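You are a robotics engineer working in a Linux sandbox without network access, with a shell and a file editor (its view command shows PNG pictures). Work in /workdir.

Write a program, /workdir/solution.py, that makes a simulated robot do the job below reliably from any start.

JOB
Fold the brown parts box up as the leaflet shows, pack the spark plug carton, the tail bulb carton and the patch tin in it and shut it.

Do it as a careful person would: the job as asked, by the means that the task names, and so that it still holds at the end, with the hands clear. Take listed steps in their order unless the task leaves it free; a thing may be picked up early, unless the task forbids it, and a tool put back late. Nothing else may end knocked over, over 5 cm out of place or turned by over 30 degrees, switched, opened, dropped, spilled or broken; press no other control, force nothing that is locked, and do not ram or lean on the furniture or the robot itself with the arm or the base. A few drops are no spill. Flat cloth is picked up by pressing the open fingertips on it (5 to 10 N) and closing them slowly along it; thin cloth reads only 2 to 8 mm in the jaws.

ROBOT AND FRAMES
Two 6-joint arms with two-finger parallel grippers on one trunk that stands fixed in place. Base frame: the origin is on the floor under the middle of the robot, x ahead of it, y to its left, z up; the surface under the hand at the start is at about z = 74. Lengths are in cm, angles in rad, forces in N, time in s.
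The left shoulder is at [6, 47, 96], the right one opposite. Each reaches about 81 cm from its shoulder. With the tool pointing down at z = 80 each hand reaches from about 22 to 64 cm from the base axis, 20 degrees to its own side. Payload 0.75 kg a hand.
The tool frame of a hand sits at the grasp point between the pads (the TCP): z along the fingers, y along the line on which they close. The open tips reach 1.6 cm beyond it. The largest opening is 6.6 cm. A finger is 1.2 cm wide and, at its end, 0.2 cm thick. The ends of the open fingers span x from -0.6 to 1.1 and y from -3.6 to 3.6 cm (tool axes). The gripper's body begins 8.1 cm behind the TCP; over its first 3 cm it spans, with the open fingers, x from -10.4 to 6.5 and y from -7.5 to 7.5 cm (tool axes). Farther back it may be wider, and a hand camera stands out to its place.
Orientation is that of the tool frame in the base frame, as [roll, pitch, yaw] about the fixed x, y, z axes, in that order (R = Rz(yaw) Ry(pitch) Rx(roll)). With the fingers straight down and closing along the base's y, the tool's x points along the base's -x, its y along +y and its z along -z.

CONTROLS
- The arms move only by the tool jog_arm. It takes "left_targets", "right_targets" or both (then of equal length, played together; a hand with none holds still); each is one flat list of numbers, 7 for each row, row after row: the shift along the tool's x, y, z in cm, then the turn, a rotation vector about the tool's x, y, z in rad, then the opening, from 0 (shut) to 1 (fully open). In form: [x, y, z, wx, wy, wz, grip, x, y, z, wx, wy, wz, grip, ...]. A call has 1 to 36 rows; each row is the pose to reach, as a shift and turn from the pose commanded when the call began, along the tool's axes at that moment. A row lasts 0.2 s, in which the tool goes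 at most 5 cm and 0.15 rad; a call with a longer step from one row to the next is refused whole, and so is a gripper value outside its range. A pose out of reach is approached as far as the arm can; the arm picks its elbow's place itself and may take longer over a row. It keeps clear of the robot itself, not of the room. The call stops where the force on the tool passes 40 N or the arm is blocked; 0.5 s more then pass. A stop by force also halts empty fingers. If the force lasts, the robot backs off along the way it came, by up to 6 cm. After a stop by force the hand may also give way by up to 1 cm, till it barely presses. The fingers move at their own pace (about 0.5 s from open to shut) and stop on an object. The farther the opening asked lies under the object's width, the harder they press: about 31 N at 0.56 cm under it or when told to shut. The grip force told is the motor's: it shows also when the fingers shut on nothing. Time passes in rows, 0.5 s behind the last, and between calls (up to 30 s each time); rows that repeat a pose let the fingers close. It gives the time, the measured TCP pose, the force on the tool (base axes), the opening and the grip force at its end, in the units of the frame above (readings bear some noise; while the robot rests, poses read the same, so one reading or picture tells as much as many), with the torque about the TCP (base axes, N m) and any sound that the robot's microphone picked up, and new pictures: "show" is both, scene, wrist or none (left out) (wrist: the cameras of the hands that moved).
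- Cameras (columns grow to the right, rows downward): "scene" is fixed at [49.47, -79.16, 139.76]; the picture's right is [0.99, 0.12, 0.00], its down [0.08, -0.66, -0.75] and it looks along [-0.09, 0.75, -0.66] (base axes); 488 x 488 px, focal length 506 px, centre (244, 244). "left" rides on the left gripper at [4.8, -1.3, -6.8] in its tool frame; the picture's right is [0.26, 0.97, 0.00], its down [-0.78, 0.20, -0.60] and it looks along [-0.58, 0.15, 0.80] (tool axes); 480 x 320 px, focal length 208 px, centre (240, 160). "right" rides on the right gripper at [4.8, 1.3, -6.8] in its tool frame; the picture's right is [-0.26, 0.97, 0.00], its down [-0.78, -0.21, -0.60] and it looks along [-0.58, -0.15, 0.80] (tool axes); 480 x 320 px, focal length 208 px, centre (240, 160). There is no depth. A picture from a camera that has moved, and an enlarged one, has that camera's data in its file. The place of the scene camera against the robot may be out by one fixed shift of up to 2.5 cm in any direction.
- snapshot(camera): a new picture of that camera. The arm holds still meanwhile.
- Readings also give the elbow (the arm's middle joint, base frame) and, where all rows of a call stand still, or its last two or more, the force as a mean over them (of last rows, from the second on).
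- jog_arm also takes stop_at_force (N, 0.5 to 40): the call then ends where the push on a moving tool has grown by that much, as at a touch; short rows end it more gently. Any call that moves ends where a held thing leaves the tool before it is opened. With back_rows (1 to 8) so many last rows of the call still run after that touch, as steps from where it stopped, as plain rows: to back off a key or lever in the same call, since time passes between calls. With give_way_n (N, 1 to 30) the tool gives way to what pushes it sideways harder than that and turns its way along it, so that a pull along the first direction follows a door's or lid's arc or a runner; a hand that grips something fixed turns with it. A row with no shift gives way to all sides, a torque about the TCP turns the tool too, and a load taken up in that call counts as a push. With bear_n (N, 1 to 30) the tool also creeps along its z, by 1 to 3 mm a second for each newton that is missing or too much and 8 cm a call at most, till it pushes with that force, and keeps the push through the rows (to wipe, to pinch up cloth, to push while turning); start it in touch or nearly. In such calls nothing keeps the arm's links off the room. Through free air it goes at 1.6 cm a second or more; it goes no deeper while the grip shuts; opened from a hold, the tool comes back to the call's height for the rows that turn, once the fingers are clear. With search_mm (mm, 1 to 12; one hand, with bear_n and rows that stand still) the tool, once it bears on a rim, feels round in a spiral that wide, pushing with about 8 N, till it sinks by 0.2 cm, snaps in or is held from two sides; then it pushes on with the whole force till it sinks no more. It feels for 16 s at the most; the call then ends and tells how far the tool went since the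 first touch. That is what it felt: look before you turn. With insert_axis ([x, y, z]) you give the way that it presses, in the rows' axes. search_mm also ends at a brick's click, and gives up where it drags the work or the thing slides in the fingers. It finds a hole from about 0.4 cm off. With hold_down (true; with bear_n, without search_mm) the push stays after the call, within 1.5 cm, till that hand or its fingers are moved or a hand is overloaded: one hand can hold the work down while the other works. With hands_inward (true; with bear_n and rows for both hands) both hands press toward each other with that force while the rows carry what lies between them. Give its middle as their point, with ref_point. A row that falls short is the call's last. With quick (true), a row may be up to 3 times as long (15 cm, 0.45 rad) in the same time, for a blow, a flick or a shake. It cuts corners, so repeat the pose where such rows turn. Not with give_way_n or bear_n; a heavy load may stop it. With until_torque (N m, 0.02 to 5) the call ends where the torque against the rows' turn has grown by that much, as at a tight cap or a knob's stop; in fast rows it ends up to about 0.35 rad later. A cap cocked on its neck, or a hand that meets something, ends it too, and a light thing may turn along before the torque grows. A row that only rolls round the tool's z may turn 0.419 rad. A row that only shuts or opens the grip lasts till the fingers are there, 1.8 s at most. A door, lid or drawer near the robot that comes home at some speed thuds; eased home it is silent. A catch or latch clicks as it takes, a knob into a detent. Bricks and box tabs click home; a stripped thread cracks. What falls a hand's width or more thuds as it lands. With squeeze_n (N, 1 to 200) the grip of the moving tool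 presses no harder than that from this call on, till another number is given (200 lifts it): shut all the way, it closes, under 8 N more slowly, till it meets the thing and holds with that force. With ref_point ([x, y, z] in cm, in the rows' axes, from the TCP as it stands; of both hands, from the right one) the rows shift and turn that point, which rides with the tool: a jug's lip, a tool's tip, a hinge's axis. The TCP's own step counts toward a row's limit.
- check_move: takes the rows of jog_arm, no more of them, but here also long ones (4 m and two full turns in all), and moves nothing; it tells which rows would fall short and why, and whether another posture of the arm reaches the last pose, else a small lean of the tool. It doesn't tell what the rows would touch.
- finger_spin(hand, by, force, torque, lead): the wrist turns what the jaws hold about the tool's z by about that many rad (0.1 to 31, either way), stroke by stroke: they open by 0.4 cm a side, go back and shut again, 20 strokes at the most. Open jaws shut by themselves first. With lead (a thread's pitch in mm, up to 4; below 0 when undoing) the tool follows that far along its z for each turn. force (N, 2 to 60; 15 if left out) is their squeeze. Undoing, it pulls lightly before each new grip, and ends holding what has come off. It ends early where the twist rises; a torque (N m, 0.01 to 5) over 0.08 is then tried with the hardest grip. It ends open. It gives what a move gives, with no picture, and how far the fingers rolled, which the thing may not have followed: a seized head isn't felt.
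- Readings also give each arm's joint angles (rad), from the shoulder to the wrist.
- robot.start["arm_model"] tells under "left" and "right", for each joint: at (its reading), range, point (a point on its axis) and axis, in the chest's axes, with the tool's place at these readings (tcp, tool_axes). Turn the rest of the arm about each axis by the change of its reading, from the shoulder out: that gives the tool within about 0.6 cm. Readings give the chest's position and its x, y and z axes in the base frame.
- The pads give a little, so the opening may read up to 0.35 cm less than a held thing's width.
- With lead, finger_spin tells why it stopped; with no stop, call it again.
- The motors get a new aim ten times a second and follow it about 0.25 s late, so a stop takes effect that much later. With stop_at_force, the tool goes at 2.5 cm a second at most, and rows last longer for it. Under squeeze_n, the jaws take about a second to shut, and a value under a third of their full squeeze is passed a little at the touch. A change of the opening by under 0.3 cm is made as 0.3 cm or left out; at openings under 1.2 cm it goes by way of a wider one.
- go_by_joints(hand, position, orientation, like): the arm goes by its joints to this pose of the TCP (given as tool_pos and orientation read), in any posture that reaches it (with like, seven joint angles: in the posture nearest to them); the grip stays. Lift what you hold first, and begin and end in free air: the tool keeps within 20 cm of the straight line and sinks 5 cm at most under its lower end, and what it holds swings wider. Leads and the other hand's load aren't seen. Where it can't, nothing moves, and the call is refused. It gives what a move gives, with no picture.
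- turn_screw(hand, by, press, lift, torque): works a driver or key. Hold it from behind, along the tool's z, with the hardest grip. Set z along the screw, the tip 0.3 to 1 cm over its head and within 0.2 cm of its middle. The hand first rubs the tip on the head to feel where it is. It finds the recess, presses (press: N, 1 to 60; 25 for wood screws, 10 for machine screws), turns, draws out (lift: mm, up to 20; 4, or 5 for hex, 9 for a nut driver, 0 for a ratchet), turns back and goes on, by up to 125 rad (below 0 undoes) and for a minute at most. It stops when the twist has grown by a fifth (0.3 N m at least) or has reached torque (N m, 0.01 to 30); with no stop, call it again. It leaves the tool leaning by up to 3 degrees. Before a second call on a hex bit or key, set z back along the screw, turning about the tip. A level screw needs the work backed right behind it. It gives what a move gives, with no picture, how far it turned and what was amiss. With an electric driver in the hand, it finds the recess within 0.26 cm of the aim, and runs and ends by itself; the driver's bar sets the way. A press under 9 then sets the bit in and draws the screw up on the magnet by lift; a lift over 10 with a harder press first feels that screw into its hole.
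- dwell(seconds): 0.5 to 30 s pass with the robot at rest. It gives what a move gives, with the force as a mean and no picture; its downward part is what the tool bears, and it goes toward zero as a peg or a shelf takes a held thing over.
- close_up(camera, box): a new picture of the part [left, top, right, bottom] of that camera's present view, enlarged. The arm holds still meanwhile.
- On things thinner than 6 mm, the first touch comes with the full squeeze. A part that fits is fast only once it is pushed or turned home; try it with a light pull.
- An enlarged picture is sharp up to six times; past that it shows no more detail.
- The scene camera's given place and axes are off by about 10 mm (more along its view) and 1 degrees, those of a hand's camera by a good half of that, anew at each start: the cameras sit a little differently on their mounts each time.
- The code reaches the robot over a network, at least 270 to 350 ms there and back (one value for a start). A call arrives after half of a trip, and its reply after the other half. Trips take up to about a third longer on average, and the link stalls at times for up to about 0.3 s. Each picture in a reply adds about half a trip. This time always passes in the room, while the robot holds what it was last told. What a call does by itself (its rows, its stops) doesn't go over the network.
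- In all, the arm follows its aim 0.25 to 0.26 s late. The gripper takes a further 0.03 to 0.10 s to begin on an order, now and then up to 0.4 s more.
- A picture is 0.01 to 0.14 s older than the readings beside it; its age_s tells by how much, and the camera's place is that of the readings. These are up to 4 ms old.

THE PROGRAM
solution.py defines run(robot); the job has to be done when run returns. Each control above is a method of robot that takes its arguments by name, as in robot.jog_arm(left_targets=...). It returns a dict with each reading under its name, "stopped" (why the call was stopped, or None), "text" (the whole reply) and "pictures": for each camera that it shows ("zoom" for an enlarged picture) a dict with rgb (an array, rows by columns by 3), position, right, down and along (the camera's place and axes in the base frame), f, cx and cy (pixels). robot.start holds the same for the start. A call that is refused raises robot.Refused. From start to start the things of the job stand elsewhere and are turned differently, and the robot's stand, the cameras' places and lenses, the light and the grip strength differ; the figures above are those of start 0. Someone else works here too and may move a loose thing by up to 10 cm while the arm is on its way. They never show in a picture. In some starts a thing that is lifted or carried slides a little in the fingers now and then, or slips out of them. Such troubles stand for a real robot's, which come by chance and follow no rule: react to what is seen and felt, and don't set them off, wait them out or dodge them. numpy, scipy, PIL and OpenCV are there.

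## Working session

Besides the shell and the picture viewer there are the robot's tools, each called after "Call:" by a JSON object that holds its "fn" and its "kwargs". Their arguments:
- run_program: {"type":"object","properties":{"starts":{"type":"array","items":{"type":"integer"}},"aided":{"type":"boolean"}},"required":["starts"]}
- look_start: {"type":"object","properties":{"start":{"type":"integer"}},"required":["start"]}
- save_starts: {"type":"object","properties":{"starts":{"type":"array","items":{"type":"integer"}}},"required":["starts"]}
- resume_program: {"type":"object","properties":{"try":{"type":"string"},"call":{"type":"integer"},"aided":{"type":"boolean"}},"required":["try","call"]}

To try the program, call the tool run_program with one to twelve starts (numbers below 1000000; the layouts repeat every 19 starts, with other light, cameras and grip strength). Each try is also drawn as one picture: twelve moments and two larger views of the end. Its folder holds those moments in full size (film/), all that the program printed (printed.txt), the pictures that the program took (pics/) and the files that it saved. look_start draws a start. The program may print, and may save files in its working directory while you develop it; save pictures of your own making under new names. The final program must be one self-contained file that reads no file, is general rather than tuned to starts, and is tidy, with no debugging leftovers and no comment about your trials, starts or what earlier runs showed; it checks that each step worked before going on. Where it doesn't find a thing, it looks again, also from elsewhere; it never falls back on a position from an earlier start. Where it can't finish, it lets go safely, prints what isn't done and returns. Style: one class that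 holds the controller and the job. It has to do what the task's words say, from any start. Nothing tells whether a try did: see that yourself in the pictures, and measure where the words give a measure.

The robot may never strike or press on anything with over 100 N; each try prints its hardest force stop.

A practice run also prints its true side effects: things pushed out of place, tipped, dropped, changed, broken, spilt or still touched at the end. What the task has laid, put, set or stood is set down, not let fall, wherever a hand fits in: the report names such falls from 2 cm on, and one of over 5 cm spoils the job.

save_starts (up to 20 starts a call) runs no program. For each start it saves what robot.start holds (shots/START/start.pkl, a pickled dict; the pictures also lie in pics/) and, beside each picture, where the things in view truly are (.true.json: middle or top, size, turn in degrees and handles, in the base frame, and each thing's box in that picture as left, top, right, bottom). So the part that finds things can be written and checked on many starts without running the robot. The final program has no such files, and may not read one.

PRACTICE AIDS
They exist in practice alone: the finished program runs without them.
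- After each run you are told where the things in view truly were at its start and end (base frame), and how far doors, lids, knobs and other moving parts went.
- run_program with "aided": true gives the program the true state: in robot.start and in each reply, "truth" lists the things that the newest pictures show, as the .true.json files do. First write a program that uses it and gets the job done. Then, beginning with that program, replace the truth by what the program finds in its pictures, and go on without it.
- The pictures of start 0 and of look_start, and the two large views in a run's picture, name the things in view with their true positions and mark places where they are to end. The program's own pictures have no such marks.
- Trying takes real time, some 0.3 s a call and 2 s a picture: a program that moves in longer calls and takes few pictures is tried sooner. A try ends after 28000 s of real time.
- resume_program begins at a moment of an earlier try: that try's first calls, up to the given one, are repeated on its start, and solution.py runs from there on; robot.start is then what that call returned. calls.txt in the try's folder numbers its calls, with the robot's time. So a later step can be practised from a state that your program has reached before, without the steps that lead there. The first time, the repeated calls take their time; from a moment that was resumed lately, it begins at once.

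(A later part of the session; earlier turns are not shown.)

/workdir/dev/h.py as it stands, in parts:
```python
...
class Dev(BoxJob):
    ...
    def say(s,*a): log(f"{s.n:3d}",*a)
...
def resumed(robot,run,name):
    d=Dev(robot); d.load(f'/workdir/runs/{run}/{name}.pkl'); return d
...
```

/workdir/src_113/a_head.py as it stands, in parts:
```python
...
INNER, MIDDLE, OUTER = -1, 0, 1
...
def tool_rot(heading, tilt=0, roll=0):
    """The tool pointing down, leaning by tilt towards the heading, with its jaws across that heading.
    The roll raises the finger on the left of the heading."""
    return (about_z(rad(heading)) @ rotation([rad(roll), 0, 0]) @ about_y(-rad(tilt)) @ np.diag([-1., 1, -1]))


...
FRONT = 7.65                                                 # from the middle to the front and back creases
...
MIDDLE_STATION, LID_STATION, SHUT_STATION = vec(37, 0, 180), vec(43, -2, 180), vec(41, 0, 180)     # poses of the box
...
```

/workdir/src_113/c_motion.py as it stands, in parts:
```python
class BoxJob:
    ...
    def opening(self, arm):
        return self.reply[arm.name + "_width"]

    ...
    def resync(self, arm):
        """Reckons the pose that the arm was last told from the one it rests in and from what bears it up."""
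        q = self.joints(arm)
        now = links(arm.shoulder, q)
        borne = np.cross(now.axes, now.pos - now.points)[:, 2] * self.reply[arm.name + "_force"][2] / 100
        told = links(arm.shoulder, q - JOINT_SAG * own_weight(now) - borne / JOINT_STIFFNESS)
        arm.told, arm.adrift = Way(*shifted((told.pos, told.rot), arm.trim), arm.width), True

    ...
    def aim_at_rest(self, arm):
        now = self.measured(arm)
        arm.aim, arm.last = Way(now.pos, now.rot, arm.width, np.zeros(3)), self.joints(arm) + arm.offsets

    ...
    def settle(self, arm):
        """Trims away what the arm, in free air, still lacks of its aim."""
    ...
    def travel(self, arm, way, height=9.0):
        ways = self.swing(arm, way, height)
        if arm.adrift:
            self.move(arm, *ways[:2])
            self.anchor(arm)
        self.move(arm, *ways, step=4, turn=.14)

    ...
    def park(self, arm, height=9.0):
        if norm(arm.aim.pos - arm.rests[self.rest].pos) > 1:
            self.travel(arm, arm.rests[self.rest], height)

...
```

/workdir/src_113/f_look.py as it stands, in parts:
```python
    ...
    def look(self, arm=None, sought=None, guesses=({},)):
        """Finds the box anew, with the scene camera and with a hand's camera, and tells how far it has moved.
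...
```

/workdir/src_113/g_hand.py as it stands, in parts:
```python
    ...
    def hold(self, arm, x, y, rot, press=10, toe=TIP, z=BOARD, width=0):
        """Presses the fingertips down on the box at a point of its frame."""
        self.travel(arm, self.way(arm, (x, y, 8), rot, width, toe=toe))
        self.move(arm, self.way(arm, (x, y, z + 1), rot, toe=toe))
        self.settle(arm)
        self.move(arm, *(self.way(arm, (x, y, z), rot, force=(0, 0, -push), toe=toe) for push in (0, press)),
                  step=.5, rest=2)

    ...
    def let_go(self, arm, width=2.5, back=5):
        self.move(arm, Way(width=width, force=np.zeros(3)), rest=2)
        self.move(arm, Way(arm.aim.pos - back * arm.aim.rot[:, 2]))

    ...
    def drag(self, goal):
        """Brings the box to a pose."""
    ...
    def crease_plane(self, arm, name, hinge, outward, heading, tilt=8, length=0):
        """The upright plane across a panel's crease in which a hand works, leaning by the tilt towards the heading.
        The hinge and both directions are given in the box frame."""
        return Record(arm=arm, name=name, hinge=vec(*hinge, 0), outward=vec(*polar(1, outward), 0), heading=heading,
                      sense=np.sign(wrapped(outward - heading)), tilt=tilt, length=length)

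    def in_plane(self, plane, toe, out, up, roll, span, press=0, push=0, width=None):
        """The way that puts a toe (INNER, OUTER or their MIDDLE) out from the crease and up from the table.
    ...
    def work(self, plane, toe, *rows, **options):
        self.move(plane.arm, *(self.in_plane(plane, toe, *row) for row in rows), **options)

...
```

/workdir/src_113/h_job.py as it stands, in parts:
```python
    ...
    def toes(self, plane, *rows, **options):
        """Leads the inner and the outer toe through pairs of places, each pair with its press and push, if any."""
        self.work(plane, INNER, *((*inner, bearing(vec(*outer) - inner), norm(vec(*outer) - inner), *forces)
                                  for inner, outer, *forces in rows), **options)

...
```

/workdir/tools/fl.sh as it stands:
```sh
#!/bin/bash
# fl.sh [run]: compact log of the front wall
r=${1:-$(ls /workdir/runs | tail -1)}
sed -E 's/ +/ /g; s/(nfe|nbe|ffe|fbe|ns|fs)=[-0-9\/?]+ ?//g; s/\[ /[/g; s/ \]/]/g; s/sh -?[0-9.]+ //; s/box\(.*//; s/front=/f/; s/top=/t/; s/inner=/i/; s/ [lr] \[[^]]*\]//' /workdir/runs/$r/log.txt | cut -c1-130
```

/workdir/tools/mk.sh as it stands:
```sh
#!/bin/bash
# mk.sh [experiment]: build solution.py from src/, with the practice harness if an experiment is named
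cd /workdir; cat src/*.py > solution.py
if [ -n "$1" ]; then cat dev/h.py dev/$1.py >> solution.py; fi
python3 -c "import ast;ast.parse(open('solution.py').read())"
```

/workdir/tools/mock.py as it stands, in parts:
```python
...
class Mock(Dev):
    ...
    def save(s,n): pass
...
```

```bash
cd /workdir && tools/fl.sh 114_start800 | tail -90; ls runs/112_start735; tools/fl.sh 112_start735 | sed -n '/fold_front/,/done fold_front/p'
```

```text
179 anchor r before [-0.3 0. -0.6] [0.4 0.2 0.4] trim [0.1 0. -0.1] after [-0.4 0.1 -0.7] 
193 look () moved 0.9 pose [45.5 7.5 179.] err [-0.18 -0.19 -0.98] share 0.99 [129] 
197 look ('near side',) moved 0.1 pose [45.6 7.5 178.9] err [-0.07 -0.2 -1.07] share 1.00 [197, 196, 196] 
198 in [-4.76 6.54] out [1.83 6.24] w 6.59 F [1 -1 1] 
200 in [-4.74 0.22] out [1.84 -0.03] w 6.59 F [2 0 29] 
201 in [-4.59 0.12] out [1.08 0.22] w 5.68 F [2 -2 24] 
203 in [-4.69 0.27] out [-2.82 1.72] w 2.36 F [5 -7 24] 
204 STOPPED stopped in row 5 (right hand): the held thing left the tool; the comma [[0.1, -0.7, -0.5], [0.0, -0.6, 4.5]]
205 in [-4.56 8.23] out [1.96 8.22] w 6.52 F [0 0 -2] 
207 anchor r before [0. 0.1 -0.2] [0.2 -0.1 0.1] trim [0. -0.1 -0.2] after [-0. 0.1 -0.2] 
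210 look ('near side',) moved 0.2 pose [45.7 7.6 179.] err [-0.05 -0.21 -0.96] share 0.99 [183, 204, 204] 
224 look () moved 1.8 pose [40. 10.7 178.5] err [-0.22 -0.09 -0.47] share 0.97 [145] 
237 look () moved 0.8 pose [39.1 11.1 178.8] err [-0.14 -0.04 -0.19] share 0.99 [124] 
241 look ('far side',) moved 0.1 pose [39.2 11.1 178.9] err [-0.04 -0.01 -0.13] share 0.99 [176, 156, 141] 
242 in [-0.84 1.33] out [5.74 1.09] w 6.59 F [5 -4 0] 
245 in [-1.26 0.33] out [5.31 0.04] w 6.57 F [-5 3 24] 
246 in [-1.03 0.21] out [5.12 -0.08] w 6.16 F [-3 1 18] 
247 in [-1.08 0.28] out [2.96 3.37] w 5.09 F [-1 2 17] 
248 in [-0.95 8.19] out [5.55 8.19] w 6.5 F [-1 0 -1] 
251 look ('far side',) moved 0.5 pose [38.8 11.2 179.7] err [0.01 0.01 -0.27] share 0.98 [174, 156, 136] 
252 in [-1.04 1.59] out [5.45 1.29] w 6.5 F [2 -2 1] 
255 in [-1.05 0.09] out [5.38 -0.2] w 6.44 F [-5 3 22] 
256 in [-1.15 0.19] out [5.34 -0.19] w 6.5 F [2 -1 19] 
257 in [-1.1 0.17] out [5.37 -0.14] w 6.48 F [-2 1 21] 
258 in [-1.09 0.17] out [5.38 -0.12] w 6.48 F [-5 2 21] 
259 in [-1.09 0.16] out [5.4 -0.16] w 6.5 F [2 -2 19] 
260 in [-1.14 0.15] out [5.35 -0.16] w 6.5 F [0 0 18] 
261 in [-0.77 0.26] out [5.22 -0.05] w 6.0 F [4 -3 22] 
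262 in [-0.45 0.44] out [3.58 3.55] w 5.09 F [-5 4 14] 
263 in [-0.89 8.28] out [5.7 8.33] w 6.59 F [0 0 -1] 
266 look ('far side',) moved 0.3 pose [38.6 11.3 180.1] err [-0.01 -0.03 -0.89] share 0.98 [177, 155, 137] 
267 in [-0.94 1.98] out [5.65 1.68] w 6.59 F [4 -3 1] 
270 in [-1.18 0.31] out [5.36 0.03] w 6.55 F [-3 1 24] 
271 in [-1.25 0.34] out [5.33 0.] w 6.59 F [2 -1 21] 
272 in [-1.25 0.27] out [5.3 -0.05] w 6.55 F [-2 1 24] 
273 in [-1.25 0.25] out [5.29 -0.03] w 6.55 F [-5 4 23] 
274 in [-1.25 0.29] out [5.31 -0.06] w 6.57 F [4 -2 22] 
275 in [-1.22 0.21] out [5.31 -0.11] w 6.54 F [1 -1 25] 
276 in [-0.94 0.28] out [5.24 -0.01] w 6.19 F [2 -2 22] 
277 STOPPED stopped in row 17 (right hand): the held thing left the tool; the comm [[0.3, 0.3, -0.2], [0.1, 1.1, -0.1]]
278 in [-0.46 0.38] out [3.46 3.42] w 4.96 F [4 -5 24] 
279 in [-0.87 7.71] out [5.55 7.69] w 6.42 F [-1 1 0] 
281 anchor r before [-0. -0.2 0.2] [0.1 -0. -0.3] trim [-0.3 0.1 -0.1] after [-0.1 -0.2 -0.2] 
284 look ('far side',) moved 0.8 pose [38. 11.3 181.5] err [-0.05 -0.02 -0.53] share 0.99 [170, 140, 129] 
285 in [-1.09 2.89] out [5.33 2.6] w 6.42 F [1 0 2] 
286 in [-1.07 0.28] out [5.32 -0.] w 6.4 F [-5 3 25] 
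287 in [-1.07 0.25] out [4.65 0.27] w 5.72 F [-3 1 22] 
288 in [-0.66 0.43] out [3.12 3.38] w 4.79 F [-7 4 14] 
289 STOPPED stopped in row 3 (right hand): the held thing left the tool; the comma [[0.7, 0.3, 0.4], [1.3, -0.8, -0.5]]
290 in [-1.07 7.75] out [5.41 7.75] w 6.48 F [-1 1 -2] 
292 anchor r before [0.1 -0.2 0.3] [-0.2 -0. 0.1] trim [0. 0. 0.] after [-0.1 -0.1 -0.1] 
295 look ('far side',) moved 1.1 pose [37.1 11.2 182.4] err [-0.03 0.04 -0.61] share 0.98 [162, 132, 123] 
296 in [-1.55 4.39] out [4.92 4.14] w 6.48 F [0 0 1] 
299 in [-1.54 0.24] out [4.86 -0.07] w 6.4 F [1 -1 27] 
300 in [-1.45 0.21] out [4.31 0.2] w 5.76 F [0 0 26] 
301 in [-1.34 0.44] out [1.74 2.81] w 3.88 F [0 1 20] 
302 in [-1.28 8.18] out [5.31 8.16] w 6.59 F [0 0 -2] 
305 look ('far side',) moved 0.1 pose [37. 11.3 182.4] err [-0.08 0.06 -0.56] share 0.98 [154, 132, 111] 
306 in [-2.68 5.26] out [3.9 4.97] w 6.59 F [-1 -1 1] 
308 in [-2.51 0.24] out [4.07 -0.07] w 6.59 F [-3 0 25] 
309 in [-2.4 0.25] out [3.28 0.25] w 5.68 F [-2 0 22] 
311 in [-2.12 0.44] out [-0.88 1.39] w 1.56 F [-2 0 21] 
312 in [-2.12 7.99] out [4.47 7.98] w 6.59 F [-1 -1 -2] 
323 look () moved 1.1 pose [37.8 10.6 181.9] err [-0.11 -0.09 -0.08] share 0.79 [79] 
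327 look ('far side',) moved 0.1 pose [37.8 10.6 182.1] err [-0.11 -0.05 0.12] share 0.99 [143, 139, 111] 
328 in [-4.47 6.45] out [2.12 6.13] w 6.59 F [-4 3 -2] 
331 in [-4.7 0.26] out [1.88 -0.05] w 6.59 F [-2 2 28] 
332 in [-4.71 0.24] out [0.99 0.26] w 5.7 F [0 0 23] 
334 in [-4.4 0.44] out [-2.28 2.09] w 2.68 F [-4 1 19] 
335 in [-4.62 7.94] out [1.97 7.96] w 6.59 F [-1 0 -2] 
338 look ('far side',) moved 0.5 pose [37.3 10.7 182.5] err [-0.16 -0.05 -0.53] share 0.97 [147, 147, 131] 
339 in [-4.95 6.15] out [1.63 5.84] w 6.59 F [-5 2 -1] 
341 in [-4.96 0.28] out [1.62 -0.03] w 6.59 F [-3 2 22] 
342 in [-4.93 0.24] out [0.73 0.22] w 5.66 F [-2 3 20] 
344 STOPPED stopped in row 2 (right hand): the held thing left the tool; the comma [[-0.2, 0.1, 0.3], [0.7, -0.2, 3.8]]
345 in [-4.59 0.43] out [-2.53 2.02] w 2.6 F [-4 2 16] 
346 in [-4.76 8.31] out [1.79 8.34] w 6.55 F [0 1 -2] 
348 anchor r before [-0.1 0.1 -0.3] [0.2 0.1 -0.2] trim [-0. 0. 0.1] after [-0.1 0.2 -0.4] 
351 look ('far side',) moved 0.5 pose [36.9 10.8 182.9] err [-0.12 0.05 -0.08] share 0.98 [152, 152, 154] 
351 done fold_sides 
351 saved fold_sides
351 == fold_ears t=869
364 look () moved 2.0 pose [37.5 1.9 179.7] err [-0.18 -0.09 -0.34] share 0.99 [118] 
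375 look () moved 1.1 pose [37.4 0.8 178.9] err [-0.16 0.01 -0.07] share 0.99 [113] 
383 look ('near front ear',) moved 0.2 pose [37.3 0.6 178.9] err [-0.3 -0.16 -0.05] share 0.98 [129] 
394 look ('far front ear',) moved 0.2 pose [37.4 0.8 179.2] err [-0.01 -0.04 -0.84] share 0.99 [153] 
410 look ('near back ear',) moved 0.2 pose [37.2 0.8 179.1] err [-0.21 0.01 -0.86] share 0.99 [136] 
421 look ('far back ear',) moved 0.2 pose [37.1 0.7 178.9] err [-0.2 -0.09 -0.09] share 0.98 [143] 
430 done fold_ears 
430 saved fold_ears
calibrate.pkl
calls.txt
clear_table.pkl
film
film.png
fold_ears.pkl
fold_front.pkl
fold_lid_flaps.pkl
fold_sides.pkl
log.txt
pack.pkl
pics
printed.txt
raise_back.pkl
shut.pkl
solution.py
362 == fold_front t=908
364 look () moved 0.2 pose [37.2 1.1 179.6] err [0.07 0.14 -0.38] share 1.00 [208, 76, 99, 97, 77] 
367 look ('inner',) moved 0.0 pose [37.2 1.2 179.6] err [0.05 0.18 -0.38] share 1.00 [195] 
368 in [-0.96 1.25] out [5.62 0.97] w 6.59 F [0 1 1] 
371 in [-1.1 0.14] out [5.45 -0.13] w 6.55 F [-4 4 18] 
372 in [-0.91 0.19] out [5.27 -0.09] w 6.19 F [-4 3 23] 
373 in [-0.94 0.23] out [4.02 3.45] w 5.91 F [5 -6 24] t28 i15 
374 in [-1.07 7.97] out [5.32 7.97] w 6.4 F [0 0 -2] t10 
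377 look ('inner',) moved 0.2 pose [37.1 1.3 179.7] err [0.03 0.24 -0.34] share 1.00 [196] t0/10 i11/-1 
378 in [-1.33 2.08] out [5.06 1.81] w 6.4 F [-1 1 1] t10 
381 in [-0.7 0.21] out [5.67 -0.06] w 6.38 F [-6 5 18] t10 
382 in [-0.59 0.2] out [5.15 0.24] w 5.74 F [-1 2 19] t10 
383 in [-0.35 0.22] out [4.57 2.65] w 5.49 F [4 -6 23] t26 i10 
384 in [-0.48 8.15] out [6.11 8.13] w 6.59 F [0 1 -2] t11 
387 look ('inner',) moved 0.2 pose [37.1 1.4 179.5] err [0.06 0.25 -0.51] share 0.99 [195] t0/11 i12/-0 
394 in [10.35 4.42] out [12.84 1.95] w 3.51 F [1 0 2] t11 
396 in [7.37 2.91] out [9.98 0.57] w 3.51 F [1 -2 1] t11 
398 in [10.53 6.73] out [12.88 4.12] w 3.51 F [0 1 1] f37 t13 
400 look ('front',) moved 0.1 pose [37. 1.3 179.5] err [0.05 0.23 0.47] share 1.00 [147] f39/37 t0/13 i18/1 
401 in [7.17 5.35] out [10.86 1.27] w 5.51 F [1 0 1] f37 t13 
403 in [-2.36 8.13] out [1.03 4.2] w 5.19 F [3 -4 5] f90 t31 i11 
404 in [-1.77 4.65] out [0.49 3.13] w 2.72 F [-2 1 16] f86 t91 i28 
405 in [-3.46 3.48] out [0.46 2.45] w 4.05 F [2 -1 5] f88 t97 i27 
409 STOPPED stopped in row 8 (left hand): the held thing left the tool; the comman [[-0.3, -0.3, 3.0], [-0.2, -0.8, 0.0]]
410 in [-3.01 1.71] out [-0.22 1.66] w 2.79 F [2 -3 5] f89 t97 i54 
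411 in [-2.34 1.7] out [-0.19 1.67] w 2.15 F [-2 3 2] f89 t96 i63 
412 in [-1.97 1.65] out [0.1 1.61] w 2.07 F [-3 3 1] f89 t95 i65 
413 in [-1.55 1.86] out [0.06 1.7] w 1.61 F [-1 2 0] f89 t80 i87 
414 in [-1.49 1.58] out [0.2 1.69] w 1.69 F [5 -5 18] f90 t76 i92 
415 in [-0.96 1.65] out [-0.04 1.54] w 0.93 F [-1 1 4] f90 t70 i109 
416 NOTE heard: click, click
416 in [-0.76 1.35] out [0.12 1.44] w 0.89 F [3 -6 16] f90 t80 i101 
417 in [-0.74 1.43] out [0.1 1.43] w 0.84 F [-3 2 0] f90 t80 i101 
418 in [-3.12 12.24] out [3.39 11.2] w 6.59 F [-3 3 -2] f90 t80 i99 
420 look () moved 0.1 pose [37.1 1.3 178.9] err [-0.03 0.2 -0.08] share 1.00 [193, 193, 106, 87, 166] f91/90 t80/80 i100/99 
420 done fold_front 
420 saved fold_front
420 == fold_lid_flaps t=1041
422 anchor l before [-0.2 0. -0.3] [0.3 0.5 -0.4] trim [0.1 -0. 0.1] after [-0. -0.2 -0.1] 
432 look () moved 0.2 pose [43.1 -2. 179.4] err [-0.11 0.28 0.44] share 1.00 [181] f91/90 t90/80 i90/99 
436 look ('near wing',) moved 0.3 pose [43.2 -2.2 179.4] err [0.02 0.06 0.39] share 1.00 [184] f92/90 t90/80 i90/99 nw=-4/0 
437 in [-2.33 1.25] out [4.21 0.95] w 6.55 F [0 -1 0] 
440 in [-1.88 0.26] out [4.59 -0.02] w 6.48 F [-3 -1 26] 
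441 in [-2. 0.33] out [4.5 0.07] w 6.5 F [3 5 25] 
442 in [-1.9 0.18] out [4.25 -0.07] w 6.16 F [-3 -1 19] 
443 in [-1.85 0.29] out [2.46 3.54] w 5.4 F [8 6 26] nw=56 
444 in [-1.91 7.71] out [4.64 7.69] w 6.55 F [0 1 -2] nw=30 
447 look ('near wing',) moved 0.7 pose [43.6 -1.9 180.4] err [0.01 0.12 -0.63] share 1.00 [192] f92/90 t90/80 i90/99 nw=33/30 
448 in [-2.61 3.3] out [3.93 2.96] w 6.55 F [1 1 1] nw=30 
450 in [-2.05 0.16] out [4.49 -0.1] w 6.54 F [-3 -2 18] nw=30 
451 in [-1.88 0.14] out [3.76 0.22] w 5.64 F [-2 0 18] nw=30 
453 in [-1.86 0.27] out [-1.02 0.91] w 1.06 F [6 5 22] nw=136 
454 in [-1.55 8.24] out [5.04 8.26] w 6.59 F [0 -1 -2] nw=79 
457 look ('near wing',) moved 0.4 pose [43.9 -1.9 179.8] err [0.08 0.05 -0.24] share 0.99 [190] f92/90 t91/80 i90/99 nw=88/79 
458 in [-4.02 5.76] out [2.57 5.47] w 6.59 F [0 2 1] nw=79 
461 in [-3.87 0.17] out [2.68 -0.1] w 6.55 F [-4 -1 22] nw=79 
462 in [-3.68 0.13] out [2.04 0.18] w 5.72 F [1 1 21] nw=79 
464 in [-3.6 0.25] out [-2.56 1.04] w 1.31 F [9 7 27] nw=162 
465 in [-3.19 8.07] out [3.4 8.08] w 6.59 F [-1 0 -2] nw=95 
468 look ('near wing',) moved 0.1 pose [43.9 -1.9 179.7] err [0.05 0.04 -0.32] share 1.00 [200] f92/90 t91/80 i90/99 nw=97/95 
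471 look ('far wing',) moved 0.2 pose [44. -1.8 179.7] err [0.17 0.13 -0.3] share 1.00 [157] f92/90 t91/80 i90/99 nw=97/95 
472 in [-2.14 1.37] out [4.45 1.05] w 6.59 F [4 2 2] nw=95 
474 in [-1.86 0.33] out [4.68 0.06] w 6.55 F [-2 -1 24] nw=95 
475 in [-1.83 0.34] out [4.68 0.01] w 6.52 F [8 3 23] nw=95 
476 in [-1.84 0.27] out [4.65 -0.04] w 6.5 F [2 1 23] nw=95 
477 in [-1.83 0.33] out [4.67 0.06] w 6.5 F [-2 -2 25] nw=95 
478 in [-1.77 0.4] out [4.77 0.1] w 6.55 F [5 2 22] nw=95 
479 in [-1.79 0.32] out [4.76 0.02] w 6.55 F [-1 -1 22] nw=95 
480 in [-1.55 0.21] out [4.61 -0.07] w 6.16 F [1 1 20] nw=95 
481 in [-1.16 0.31] out [2.66 3.29] w 4.85 F [-7 -3 14] nw=95 fw=51 
482 STOPPED stopped in row 5 (right hand): the held thing left the tool; the comma [[0.1, 0.2, -0.4], [0.2, -0.4, 2.2]]
483 in [-1.55 8.12] out [5.04 8.13] w 6.59 F [1 1 -1] nw=95 fw=25 
485 anchor r before [0. 0.1 -0.2] [-0.1 0.1 0.] trim [-0.8 -0.3 -0.6] after [-0.2 0. -0.6] 
488 look ('far wing',) moved 1.3 pose [43.4 -1.4 176.5] err [0.07 0.22 -0.53] share 0.98 [156] f92/90 t92/80 i90/99 nw=97/95 fw=10
489 in [-1.86 2.14] out [4.73 1.87] w 6.59 F [-1 -1 0] nw=95 fw=25 
490 in [-1.9 0.27] out [4.63 -0.02] w 6.54 F [3 1 25] nw=95 fw=25 
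491 in [-1.81 0.17] out [4.04 0.2] w 5.85 F [-1 -2 21] nw=95 fw=27 
492 in [-1.72 0.3] out [1.82 3.] w 4.45 F [1 1 19] nw=95 fw=83 
493 in [-1.7 8.26] out [4.89 8.3] w 6.59 F [0 1 -2] nw=95 fw=47 
496 look ('far wing',) moved 0.2 pose [43.3 -1.6 176.3] err [0.14 0.13 0.29] share 0.98 [149] f92/90 t92/80 i90/99 nw=98/95 fw=48/
497 in [-2.9 4.48] out [3.68 4.19] w 6.59 F [-1 0 2] nw=95 fw=47 
500 in [-3.04 0.19] out [3.52 -0.1] w 6.57 F [0 1 22] nw=95 fw=47 
501 in [-2.91 0.17] out [2.79 0.2] w 5.7 F [-1 1 19] nw=95 fw=49 
503 in [-2.68 0.33] out [-1.58 1.17] w 1.39 F [-5 0 18] nw=95 fw=152 
504 in [-2.81 8.26] out [3.78 8.27] w 6.59 F [1 0 -2] nw=95 fw=88 
507 look ('far wing',) moved 0.4 pose [43.1 -1.8 175.8] err [0.15 -0.05 -0.18] share 0.98 [143] f91/90 t93/80 i90/99 nw=98/95 fw=8
508 in [-3.91 5.99] out [2.67 5.7] w 6.59 F [-4 -2 -1] nw=95 fw=88 
511 in [-4.09 0.2] out [2.48 -0.08] w 6.57 F [1 -1 30] nw=95 fw=88 
512 in [-4.04 0.24] out [1.72 0.26] w 5.76 F [0 1 28] nw=95 fw=88 
514 in [-3.91 0.31] out [-2.69 1.25] w 1.54 F [-1 1 24] nw=95 fw=160 
515 in [-4.06 7.88] out [2.42 7.89] w 6.48 F [0 0 -2] nw=95 fw=95 
526 look () moved 0.8 pose [42.6 -1.6 178.9] err [-0.03 0.29 -0.13] share 1.00 [170] f92/90 t93/80 i90/99 nw=98/95 fw=97/95
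530 look ('far wing',) moved 0.3 pose [42.8 -1.8 178.9] err [0.19 0.06 -0.11] share 0.99 [146] f91/90 t93/80 i90/99 nw=99/95 fw=97
533 look ('flap',) moved 0.3 pose [42.6 -1.7 179.] err [-0.04 0.15 -0.03] share 0.99 [132] f91/90 t93/80 i90/99 nw=100/95 fw=100/9
534 in [-1.36 1.31] out [5.12 1.04] w 6.48 F [0 -1 1] nw=95 fw=95 
536 in [-1.61 0.26] out [4.82 -0.04] w 6.44 F [-4 -1 23] nw=95 fw=95 
537 in [-1.56 0.25] out [4.85 -0.] w 6.42 F [0 2 23] nw=95 fw=95 
538 in [-1.56 0.21] out [4.41 -0.04] w 5.97 F [-2 -1 21] nw=95 fw=95 
539 in [-1.42 0.36] out [2.66 3.44] w 5.11 F [6 5 26] flap=53 nw=95 fw=95 
540 STOPPED stopped in row 5 (right hand): the held thing left the tool; the comma [[0.6, -0.6, -0.6], [0.6, 0.4, 3.2]]
541 in [-1.27 8.21] out [5.15 8.26] w 6.42 F [0 -1 -2] flap=28 nw=95 fw=95 
543 anchor r before [0. 0.2 -0.2] [0.5 -0. 0.1] trim [-0.1 0. -0.3] after [0. 0. -0.3] 
546 look ('flap',) moved 0.6 pose [42.7 -1.2 179.1] err [-0.04 0.35 0.07] share 1.00 [129] f91/90 t93/80 i90/99 flap=23/28 nw=100/
547 in [-1.83 3.18] out [4.58 2.92] w 6.42 F [-1 0 1] flap=28 nw=95 fw=95 
549 in [-1.72 0.19] out [4.67 -0.09] w 6.4 F [-3 -2 23] flap=28 nw=95 fw=95 
550 in [-1.54 0.2] out [4.12 0.23] w 5.66 F [2 2 23] flap=28 nw=95 fw=95 
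551 in [-1.53 0.33] out [1.63 2.67] w 3.93 F [7 4 22] flap=88 nw=95 fw=95 
552 in [-1.49 7.98] out [5.1 7.95] w 6.59 F [1 0 -2] flap=49 nw=95 fw=95 
555 look ('flap',) moved 1.6 pose [42.5 0.3 179.6] err [-0.13 0.12 -0.41] share 0.99 [127] f91/90 t93/80 i90/99 flap=52/49 nw=100/
555 done fold_lid_flaps flap=49 nw=95 fw=95 
555 saved fold_lid_flaps
555 == raise_back t=1384
566 look () moved 0.3 pose [41.1 0.2 179.8] err [-0.06 0.28 -0.2] share 1.00 [174] f91/90 t93/80 i90/99 flap=51/49 nw=101/95 fw=98
573 look ('back',) moved 0.5 pose [41. 0.6 179.4] err [-0.14 0.16 0.36] share 0.99 [157] f92/90 t94/80 i90/99 flap=52/49 nw=102/95
575 in [27.77 2.98] out [30.08 1.1] w 2.98 F [1 0 1] flap=49 nw=95? fw=95 
576 in [28.65 2.14] out [28.86 1.97] w 0.27 F [4 2 8] flap=47 nw=95? fw=95 
577 in [16.08 19.88] out [16.31 19.93] w 0.23 F [3 3 -3] back=54 lid=11 flap=37 nw=95? fw=95? 
578 in [24.5 12.79] out [24.73 12.76] w 0.23 F [-1 -1 -2] back=54? lid=3 flap=50 nw=95? fw=95 
583 look ('back',) moved 0.2 pose [41. 0.7 179.6] err [-0.09 0.2 -0.45] share 0.99 [133] f92/90 t94/80 i90/99 back=17/18 flap=51/4
585 in [25.09 3.83] out [25.09 3.83] w 0.0 F [1 1 1] back=18? flap=50 nw=95 fw=95 
590 look ('back',) moved 0.4 pose [40.9 1. 179.5] err [-0.23 0.55 -0.49] share 0.98 [96] f93/90 t94/80 i90/98 back=30/33 lid=2/10 
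591 done raise_back back=32 lid=10? flap=49 nw=95? fw=95? 
591 saved raise_back
591 == pack t=1479
602 look () moved 0.3 pose [37.2 -4.1 179.5] err [0. 0.28 -0.52] share 1.00 [153] f91/90 t94/81 i90/98 back=30/32 flap=48/49 nw=10
606 spot patch tin right (array([44.2, -47.1, -1.1]), array([0.06, 0.16]), 0)
613 carry patch tin False None true ([38.5, -42.1, 75.0], 179.0, 0)
614 spot patch tin None None
616 spot patch tin left None
618 spot patch tin right (array([38.5, -42. , -0.3]), array([-0.02, 0.06]), 1)
622 spot patch tin right (array([38.4, -41.8, 0.4]), array([-0.09, 0.26]), 1)
628 look () moved 0.2 pose [37.2 -4.4 179.5] err [0.01 0.05 -0.47] share 0.98 [71] f91/90 t94/81 i90/98 back=30/32 flap=49/49 nw=1
633 carry patch tin True [32.78 -6.04 269.53] true ([32.6, -5.8, 75.3], -91.0, 0)
634 spot patch tin right (array([32.7, -5.5, 88.6]), array([0.15, 0.34]), 0)
644 look () moved 0.3 pose [37.1 4.2 179.7] err [0.03 0.23 -0.31] share 1.00 [168] f91/90 t94/81 i90/98 back=29/31 flap=49/49 nw=1
647 spot tail bulb carton left (array([39.7, 43. , 64.]), array([0.18, 0.16]), 0)
655 look () moved 0.1 pose [37.1 4.1 179.7] err [0. 0.14 -0.33] share 0.98 [130] f92/90 t94/81 i90/98 back=28/31 flap=49/49 nw=103
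660 carry tail bulb carton True [42.26 1.96 89.67] true ([42.3, 1.9, 75.6], 89.0, 0)
661 spot tail bulb carton left (array([42.2, 1.9, 89.]), array([-0.08, -0.]), 0)
666 spot spark plug carton left (array([54.1, 46. , 88.]), array([0.18, -0.29]), 1)
675 look () moved 0.1 pose [37. 4.1 179.7] err [-0.09 0.11 -0.32] share 1.00 [135] f91/90 t94/81 i90/98 back=28/31 flap=49/49 nw=1
679 carry spark plug carton True [37.54 2.63 89.68] true ([37.5, 2.3, 75.5], -91.0, 0)
680 spot spark plug carton left (array([37.4, 2.6, 88.8]), array([-0.09, 0.34]), 0)
680 done pack back=31 flap=49? nw=95 fw=95 
680 saved pack
680 == shut t=1668
684 look ('back',) moved 0.3 pose [37.1 4.4 179.7] err [0.01 0.4 -0.28] share 0.95 [143, 143, 126, 58, 2, 0, 13] f93/90 t94/81 i90
695 look () moved 0.3 pose [40.9 0. 178.9] err [-0.03 0.23 -0.13] share 1.00 [155] f91/90 t94/81 i90/98 back=28/30 flap=48/49 nw=9
706 in [9.85 19.59] out [12.97 16.97] w 4.08 F [-2 0 -1] back=90 lid=50 flap=49 nw=95 fw=95 
708 look ('lid',) moved 0.1 pose [41. -0.1 179.] err [0.05 0.14 -0.05] share 1.00 [113] f91/90 t94/81 i90/98 back=89/90 lid=52/50 
709 in [3.5 19.42] out [6.63 16.8] w 4.08 F [2 -2 0] back=90 lid=50 flap=49 nw=95 fw=95 
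712 in [3.02 15.71] out [6.16 13.1] w 4.08 F [0 0 2] back=90 lid=52 flap=61 nw=95 fw=95 
713 in [12.13 1.23] out [12.13 1.23] w 0.0 F [-1 0 1] back=90 lid=52 flap=62 nw=95 fw=95 
716 in [8.85 1.] out [8.85 1.] w 0.0 F [4 2 1] back=90 lid=52 flap=62 nw=95 fw=95 
718 in [9.08 0.07] out [9.08 0.07] w 0.0 F [-7 -7 11] back=90 lid=52 flap=62 nw=95 fw=95 
719 in [3.74 13.52] out [6.87 10.91] w 4.08 F [-1 -1 2] back=90 lid=60 flap=66 nw=95 fw=95 
720 in [3.7 12.41] out [6.81 9.78] w 4.08 F [-1 -2 3] back=90 lid=63 flap=75 nw=95 fw=95 
722 look () moved 0.1 pose [40.9 -0.1 179.] err [0.03 0.18 -0.] share 0.98 [85, -8, -17, 12] f90/90 t94/81 i90/98 back=91/90 lid=6
723 in [3.76 11.2] out [6.91 8.58] w 4.1 F [-1 -3 2] back=90 lid=67 flap=82 nw=95 fw=95 
724 in [3.1 11.03] out [6.24 8.39] w 4.1 F [2 -6 2] back=90 lid=66 flap=98 nw=95 fw=95 
725 in [2.67 10.61] out [5.81 7.98] w 4.1 F [1 -5 3] back=90 lid=67 flap=106 nw=95 fw=95 
726 in [2.63 10.24] out [5.77 7.6] w 4.1 F [1 -5 4] back=90 lid=69 flap=110 nw=95 fw=95 
727 in [2.73 5.55] out [8.07 6.34] w 5.4 F [2 -2 2] back=90 lid=88 flap=92 nw=95 fw=95 
729 in [19.75 12.46] out [19.75 12.46] w 0.0 F [-3 -2 -1] back=90 lid=88 flap=92 nw=95 fw=95 
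730 in [7.6 16.92] out [12.13 14.81] w 5.0 F [-2 2 0] back=90 lid=90 flap=90 nw=95 fw=95 
734 look ('back',) moved 0.7 pose [40.7 0.4 179.3] err [-0.1 0.24 0.34] share 1.00 [92, 21, -16, -6, -28, 93, 95] f92/90 t95/81 i9
737 look ('lid',) moved 0.1 pose [40.6 0.3 179.3] err [-0.16 0.15 0.29] share 1.00 [102, 49, 46, 53, 39, 101, 101] f92/90 t96/81 i
738 done shut back=90? lid=90? flap=90? nw=95? fw=95? 
738 saved shut
740 END back=90? lid=90? flap=90? nw=95? fw=95? 
```

```bash
cd /workdir && for r in $(ls runs | awk -F_ '$1>=85'); do f=runs/$r/log.txt; [ -f $f ] || continue; if grep -q '\[-1.9 *4.5 ' $f; then echo "== $r"; grep -A0 -E '\[ *-1.9 +4.5 ' $f | sed -E 's/ +/ /g; s/(nfe|nbe|ffe|fbe|ns|fs)=[-0-9\/?]+ ?//g; s/sh -?[0-9.]+ //; s/box\(.*//; s/front=/f/; s/top=/t/; s/inner=/i/; s/ [lr] \[[^]]*\]//' | tr '\n' ';'; grep -E "look \('front',\)" $f | head -1 | sed -E 's/.*(front=[^ ]*) *(top=[^ ]*)? *(inner=[^ ]*)?.*/ \1 \2 \3/'; fi; done 2>/dev/null | paste - - | cut -c1-200 | tail -70
```

```text
(no output)
```

```bash
cd /workdir && cat > dev/x12.py <<'EOF'
def run(robot):
    d=resumed(robot,'116_start800','upright'); d.reply=robot.start; d.n=559; arm,holder=d.arms
    for a in d.arms: a.width=d.opening(a); d.resync(a); d.aim_at_rest(a)
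    plane=d.crease_plane(arm,"front",(-.4,-FRONT),-90,180,2)
    guesses=[{"front":f,"top":t,"inner":i} for f,t,i in ((90,80,100),(55,55,35),(52,40,65),(85,75,45))]
    d.look(arm,guesses=[{},*guesses]); d.drag(MIDDLE_STATION)
    d.travel(arm,d.in_plane(plane,OUTER,13,8,-25,5),12)
    d.hold(holder,0,1,tool_rot(d.pose[2]+180,5,30),12); d.look(arm,'front')
    arc=[((6,8.9),(10.1,4)),((2.9,8.9),(7,4)),((-.1,8),(4,3.1)),((-2.6,7.6),(.7,3.6))]
    d.toes(plane,arc[0]); d.settle(arm); d.toes(plane,*arc[1:],step=1,squeeze_n=30); d.save('upright')
    for r in (((-3.5,6.75),(.4,3.9)),((-3.4,5.9),(.3,3.9)),((-2.7,6),(.3,4.15),3,1),((-1.9,6),(.2,4.5),6,3),((-1.9,5.2),(.25,3.75),14,1.5),((-1.9,4.5),(.2,3.1),17,1.5),((-3,3.4),(.4,2.4),4)):
        d.toes(plane,r,step=.4,turn=.07,rest=2)
    d.let_go(d.lid_arm,0,11); d.park(d.lid_arm); d.save('over')
    for r in (((-2.7,2.6),(.4,2.2)),((-2.1,2),(.4,1.9)),((-1.5,1.8),(.4,1.8))):
        d.toes(plane,r,step=.5,turn=.07,rest=2)
    d.work(plane,MIDDLE,(-.33,1.8,0,1,0,0,0),rest=3,squeeze_n=200); d.save('pinched')
    for rock in range(5,11):
        if d.clicks<2:
            for roll,press in ((-rock,0),(rock,2*rock)):
                d.work(plane,MIDDLE,(-.33,1.8,roll,1,press,0,0),rest=2)
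    d.say('clicks',d.clicks)
EOF
tools/mk.sh x12
```

```text
(no output)
```

Call:
{"fn": "resume_program", "kwargs": {"try": "117_start800", "call": 559, "aided": true}}

```text
start 800: the program ran to its end; ended at 1415 s after 55 calls; force stops 0; side effects: kit box front is still touched; kit box inner is still touched; picture: runs/118_start800/film.png
truly, at the start (base frame, cm): brown parts box middle [46.4, 1.6, 74.1], turned 13.0 degrees; spark plug carton middle [28.2, 33.7, 75.2], turned 90.0 degrees; brown parts box inside top [46.3, 1.7, 74.3], turned 13.0 degrees; tail bulb carton middle [45.5, 43.5, 75.3], turned -152.0 degrees; patch tin middle [27.2, -21.5, 75.0], turned 177.0 degrees; brown parts box left front ear middle [36.8, -11.2, 74.1], turned to -0.0 degrees (shut 90.0, open 0.0); brown parts box left side middle [34.5, -1.2, 74.1], turned to 0.0 degrees (shut 90.0, open 0.0); brown parts box lid flap middle [39.8, 30.0, 74.1], turned to 0.0 degrees (shut 90.0, open 0.0); brown parts box front wall middle [48.7, -8.4, 74.1], turned to -0.0 degrees (shut 90.0, open 0.0); brown parts box lid middle [41.9, 21.0, 74.1], turned to 0.0 degrees (shut 90.0, open 0.0); brown parts box wall top middle [49.4, -11.2, 74.1], turned to -0.0 degrees (shut 90.0, open 0.0); brown parts box right lid wing middle [52.7, 23.8, 74.1], turned to 0.0 degrees (shut 90.0, open 0.0); brown parts box inner wall middle [50.0, -14.0, 74.1], turned to -0.0 degrees (shut 90.0, open 0.0); brown parts box left back ear middle [32.2, 8.7, 74.1], turned to 0.0 degrees (shut 90.0, open 0.0); brown parts box left lid wing middle [30.9, 18.7, 74.1], turned to 0.0 degrees (shut 90.0, open 0.0); brown parts box back wall middle [44.1, 11.5, 74.1], turned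 to -0.0 degrees (shut 90.0, open 0.0)
truly, at the end (base frame, cm): brown parts box middle [37.8, -0.4, 74.1], turned -2.0 degrees; spark plug carton middle [55.3, 46.6, 75.2], turned 180.0 degrees; brown parts box inside top [37.8, -0.2, 74.3], turned -2.0 degrees; tail bulb carton middle [45.5, 43.5, 75.3], turned -152.0 degrees; patch tin middle [44.1, -47.2, 75.0], turned -180.0 degrees; brown parts box inner wall middle [37.5, -7.4, 77.1], turned to 119.4 degrees (shut 90.0, open 0.0); brown parts box front wall middle [37.5, -8.0, 76.7], turned to 90.5 degrees (shut 90.0, open 0.0); brown parts box wall top middle [37.5, -7.6, 79.4], turned to 60.1 degrees (shut 90.0, open 0.0); brown parts box right front ear middle [44.2, -7.9, 76.7], turned to 90.0 degrees (shut 90.0, open 0.0); brown parts box left front ear middle [30.7, -7.4, 76.7], turned to 90.0 degrees (shut 90.0, open 0.0); brown parts box right side middle [47.5, -0.8, 76.7], turned to 89.4 degrees (shut 90.0, open 0.0); brown parts box left side middle [28.1, 0.1, 76.7], turned to 89.3 degrees (shut 90.0, open 0.0); brown parts box right back ear middle [44.9, 6.8, 76.7], turned to 87.1 degrees (shut 90.0, open 0.0); brown parts box left back ear middle [31.3, 7.4, 76.7], turned to 87.4 degrees (shut 90.0, open 0.0); brown parts box back wall middle [38.2, 9.9, 74.2], turned to 0.0 degrees (shut 90.0, open 0.0); brown parts box lid middle [38.6, 19.6, 74.2], turned to -0.0 degrees (shut 90.0, open 0.0)
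truly, parts that move: brown parts box left front ear turns from 90 (shut) to 0 (open) degrees: -0 at the start, -0 to 90 on the way, 90 at the end; brown parts box left side turns from 90 (shut) to 0 (open) degrees: 0 at the start, 0 to 89.8 on the way, 89.3 at the end; brown parts box lid flap turns from 90 (shut) to 0 (open) degrees: 0 at the start, 0 to 0.8 on the way, 0.8 at the end; brown parts box front wall turns from 90 (shut) to 0 (open) degrees: -0 at the start, -0 to 90.6 on the way, 90.5 at the end; brown parts box lid turns from 90 (shut) to 0 (open) degrees: 0 at the start, -0.8 to 0.3 on the way, -0 at the end; brown parts box wall top turns from 90 (shut) to 0 (open) degrees: -0 at the start, -0 to 60.3 on the way, 60.1 at the end; brown parts box right lid wing turns from 90 (shut) to 0 (open) degrees: 0 at the start, 0 to 0.1 on the way, 0.1 at the end; brown parts box inner wall turns from 90 (shut) to 0 (open) degrees: -0 at the start, -0 to 129.9 on the way, 119.4 at the end
```

```bash
cd /workdir && cp sol_113.py solution.py; tools/fl.sh 118_start800; ls runs | wc -l; ls runs/*/log.txt | wc -l; ls runs/*/log.txt | cut -d/ -f2 | cut -d_ -f1 | sort -n | uniq -c | tail -25 | tr '\n' ' '; grep -m3 -n '1.9 ' runs/112_start735/log.txt | cut -c1-200
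```

```text
561 look () moved 1.7 pose [37.1 -1.5 180.9] err [-0.33 0.08 -0.1] share 0.97 [167, 68, 157, 166, 147] f53/52 t39/32 i64/78 
563 anchor r before [0. -0. -0.] [0. 0. -0.] trim [0.2 -0.1 0.] after [0. -0. -0.] 
570 anchor l before [0.1 0. 0.1] [0.5 -0.2 0.] trim [0.2 0. 0.1] after [0.1 0.1 0.1] 
578 look () moved 0.3 pose [37.2 0.1 180.8] err [-0.24 0.15 -0.19] share 0.96 [125] f51/45 t40/32 i64/77 
584 look ('front',) moved 0.2 pose [37. 0. 180.8] err [-0.41 0.11 -0.19] share 0.98 [115] f42/45 t41/32 i65/77 
585 in [5.95 8.79] out [10.06 3.89] w 6.4 F [-2 0 2] f45 t32 i77 
588 in [-2.18 7.8] out [1.14 3.77] w 5.22 F [2 -3 1] f68 t32 i77 
588 saved upright
589 in [-3.08 6.68] out [0.83 3.81] w 4.85 F [-1 -1 -4] f74 t32 i77 
590 in [-3.12 6.03] out [0.64 3.99] w 4.28 F [2 -4 1] f79 t32 i77 
591 in [-2.35 5.62] out [0.75 3.73] w 3.63 F [-3 0 -2] f75 t32 i79 
592 in [-1.77 5.39] out [0.33 3.93] w 2.56 F [-3 0 -2] f81 t34 i84 
593 in [-1.77 4.69] out [0.43 3.23] w 2.64 F [-3 3 7] f84 t36 i100 
594 in [-1.95 3.99] out [0.3 2.53] w 2.68 F [-3 5 8] f88 t41 i110 
595 in [-2.84 3.06] out [0.6 2.08] w 3.57 F [3 -1 2] f86 t41 i101 
598 saved over
599 in [-2.7 2.88] out [0.37 2.48] w 3.1 F [3 -3 1] f86 t41 i102 
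600 in [-2.37 2.57] out [0.12 2.44] w 2.49 F [2 -1 2] f88 t43 i109 
601 in [-1.72 2.29] out [0.22 2.27] w 1.94 F [2 -2 2] f89 t46 i116 
602 in [-0.79 2.23] out [0.01 2.23] w 0.8 F [-3 4 -2] f91 t57 i122 
602 saved pinched
603 in [-0.73 2.25] out [0.08 2.18] w 0.82 F [-2 3 0] f90 t58 i121 
604 in [-0.56 2.11] out [0.29 2.18] w 0.86 F [1 -2 11] f90 t60 i120 
605 in [-0.5 2.09] out [0.32 2.] w 0.82 F [-3 3 -1] f90 t60 i120 
606 in [-0.58 2.02] out [0.29 2.11] w 0.87 F [3 -4 17] f90 t60 i120 
607 in [-0.49 2.13] out [0.33 2.03] w 0.82 F [-3 4 -2] f90 t60 i120 
608 in [-0.47 1.93] out [0.41 2.03] w 0.89 F [3 -5 19] f90 t60 i119 
609 in [-0.54 2.08] out [0.28 1.97] w 0.82 F [-2 3 -2] f90 t60 i120 
610 in [-0.31 1.79] out [0.61 1.92] w 0.93 F [3 -6 18] f90 t60 i119 
611 in [-0.5 1.88] out [0.31 1.76] w 0.82 F [-3 3 -2] f90 t60 i119 
612 in [-0.66 1.66] out [0.3 1.81] w 0.97 F [4 -7 18] f90 t60 i119 
613 in [-0.73 1.93] out [0.08 1.79] w 0.82 F [-2 3 -3] f90 t60 i120 
614 in [-0.54 1.46] out [0.48 1.63] w 1.03 F [5 -7 20] f90 t60 i119 
614 clicks 0
231
106
     12 080      12 081       1 082       1 083      12 084       1 085       1 086       1 088       1 089       1 090       1 091      12 092      12 100      12 101      12 105       1 106       1 109       1 110       1 111       4 112       1 114       1 115       1 116       1 117       1 118 35:109     l [-0.91  8.    0.    6.6 ] in [-0.74  7.66] out [5.85 7.7 ] w 6.59 sh 0.3 F [-1 -1 -2] ns=28 box(46.9,6.6,179)t0
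41:119     l [-1.19  0.3  38.    5.1  16.83  0.    4.3 ] in [-0.95  0.26] out [2.56 2.97] w 4.43 sh 0.6 F [ 4 -5 21] ns=74 box(47.0,6.6,180)t0
49:145     l [-1.9  0.3  0.   5.7 20. ] in [-1.6   0.15] out [4.14 0.18] w 5.74 sh -0.1 F [-1  3 20] ns=40 box(46.0,6.5,180)t0
```

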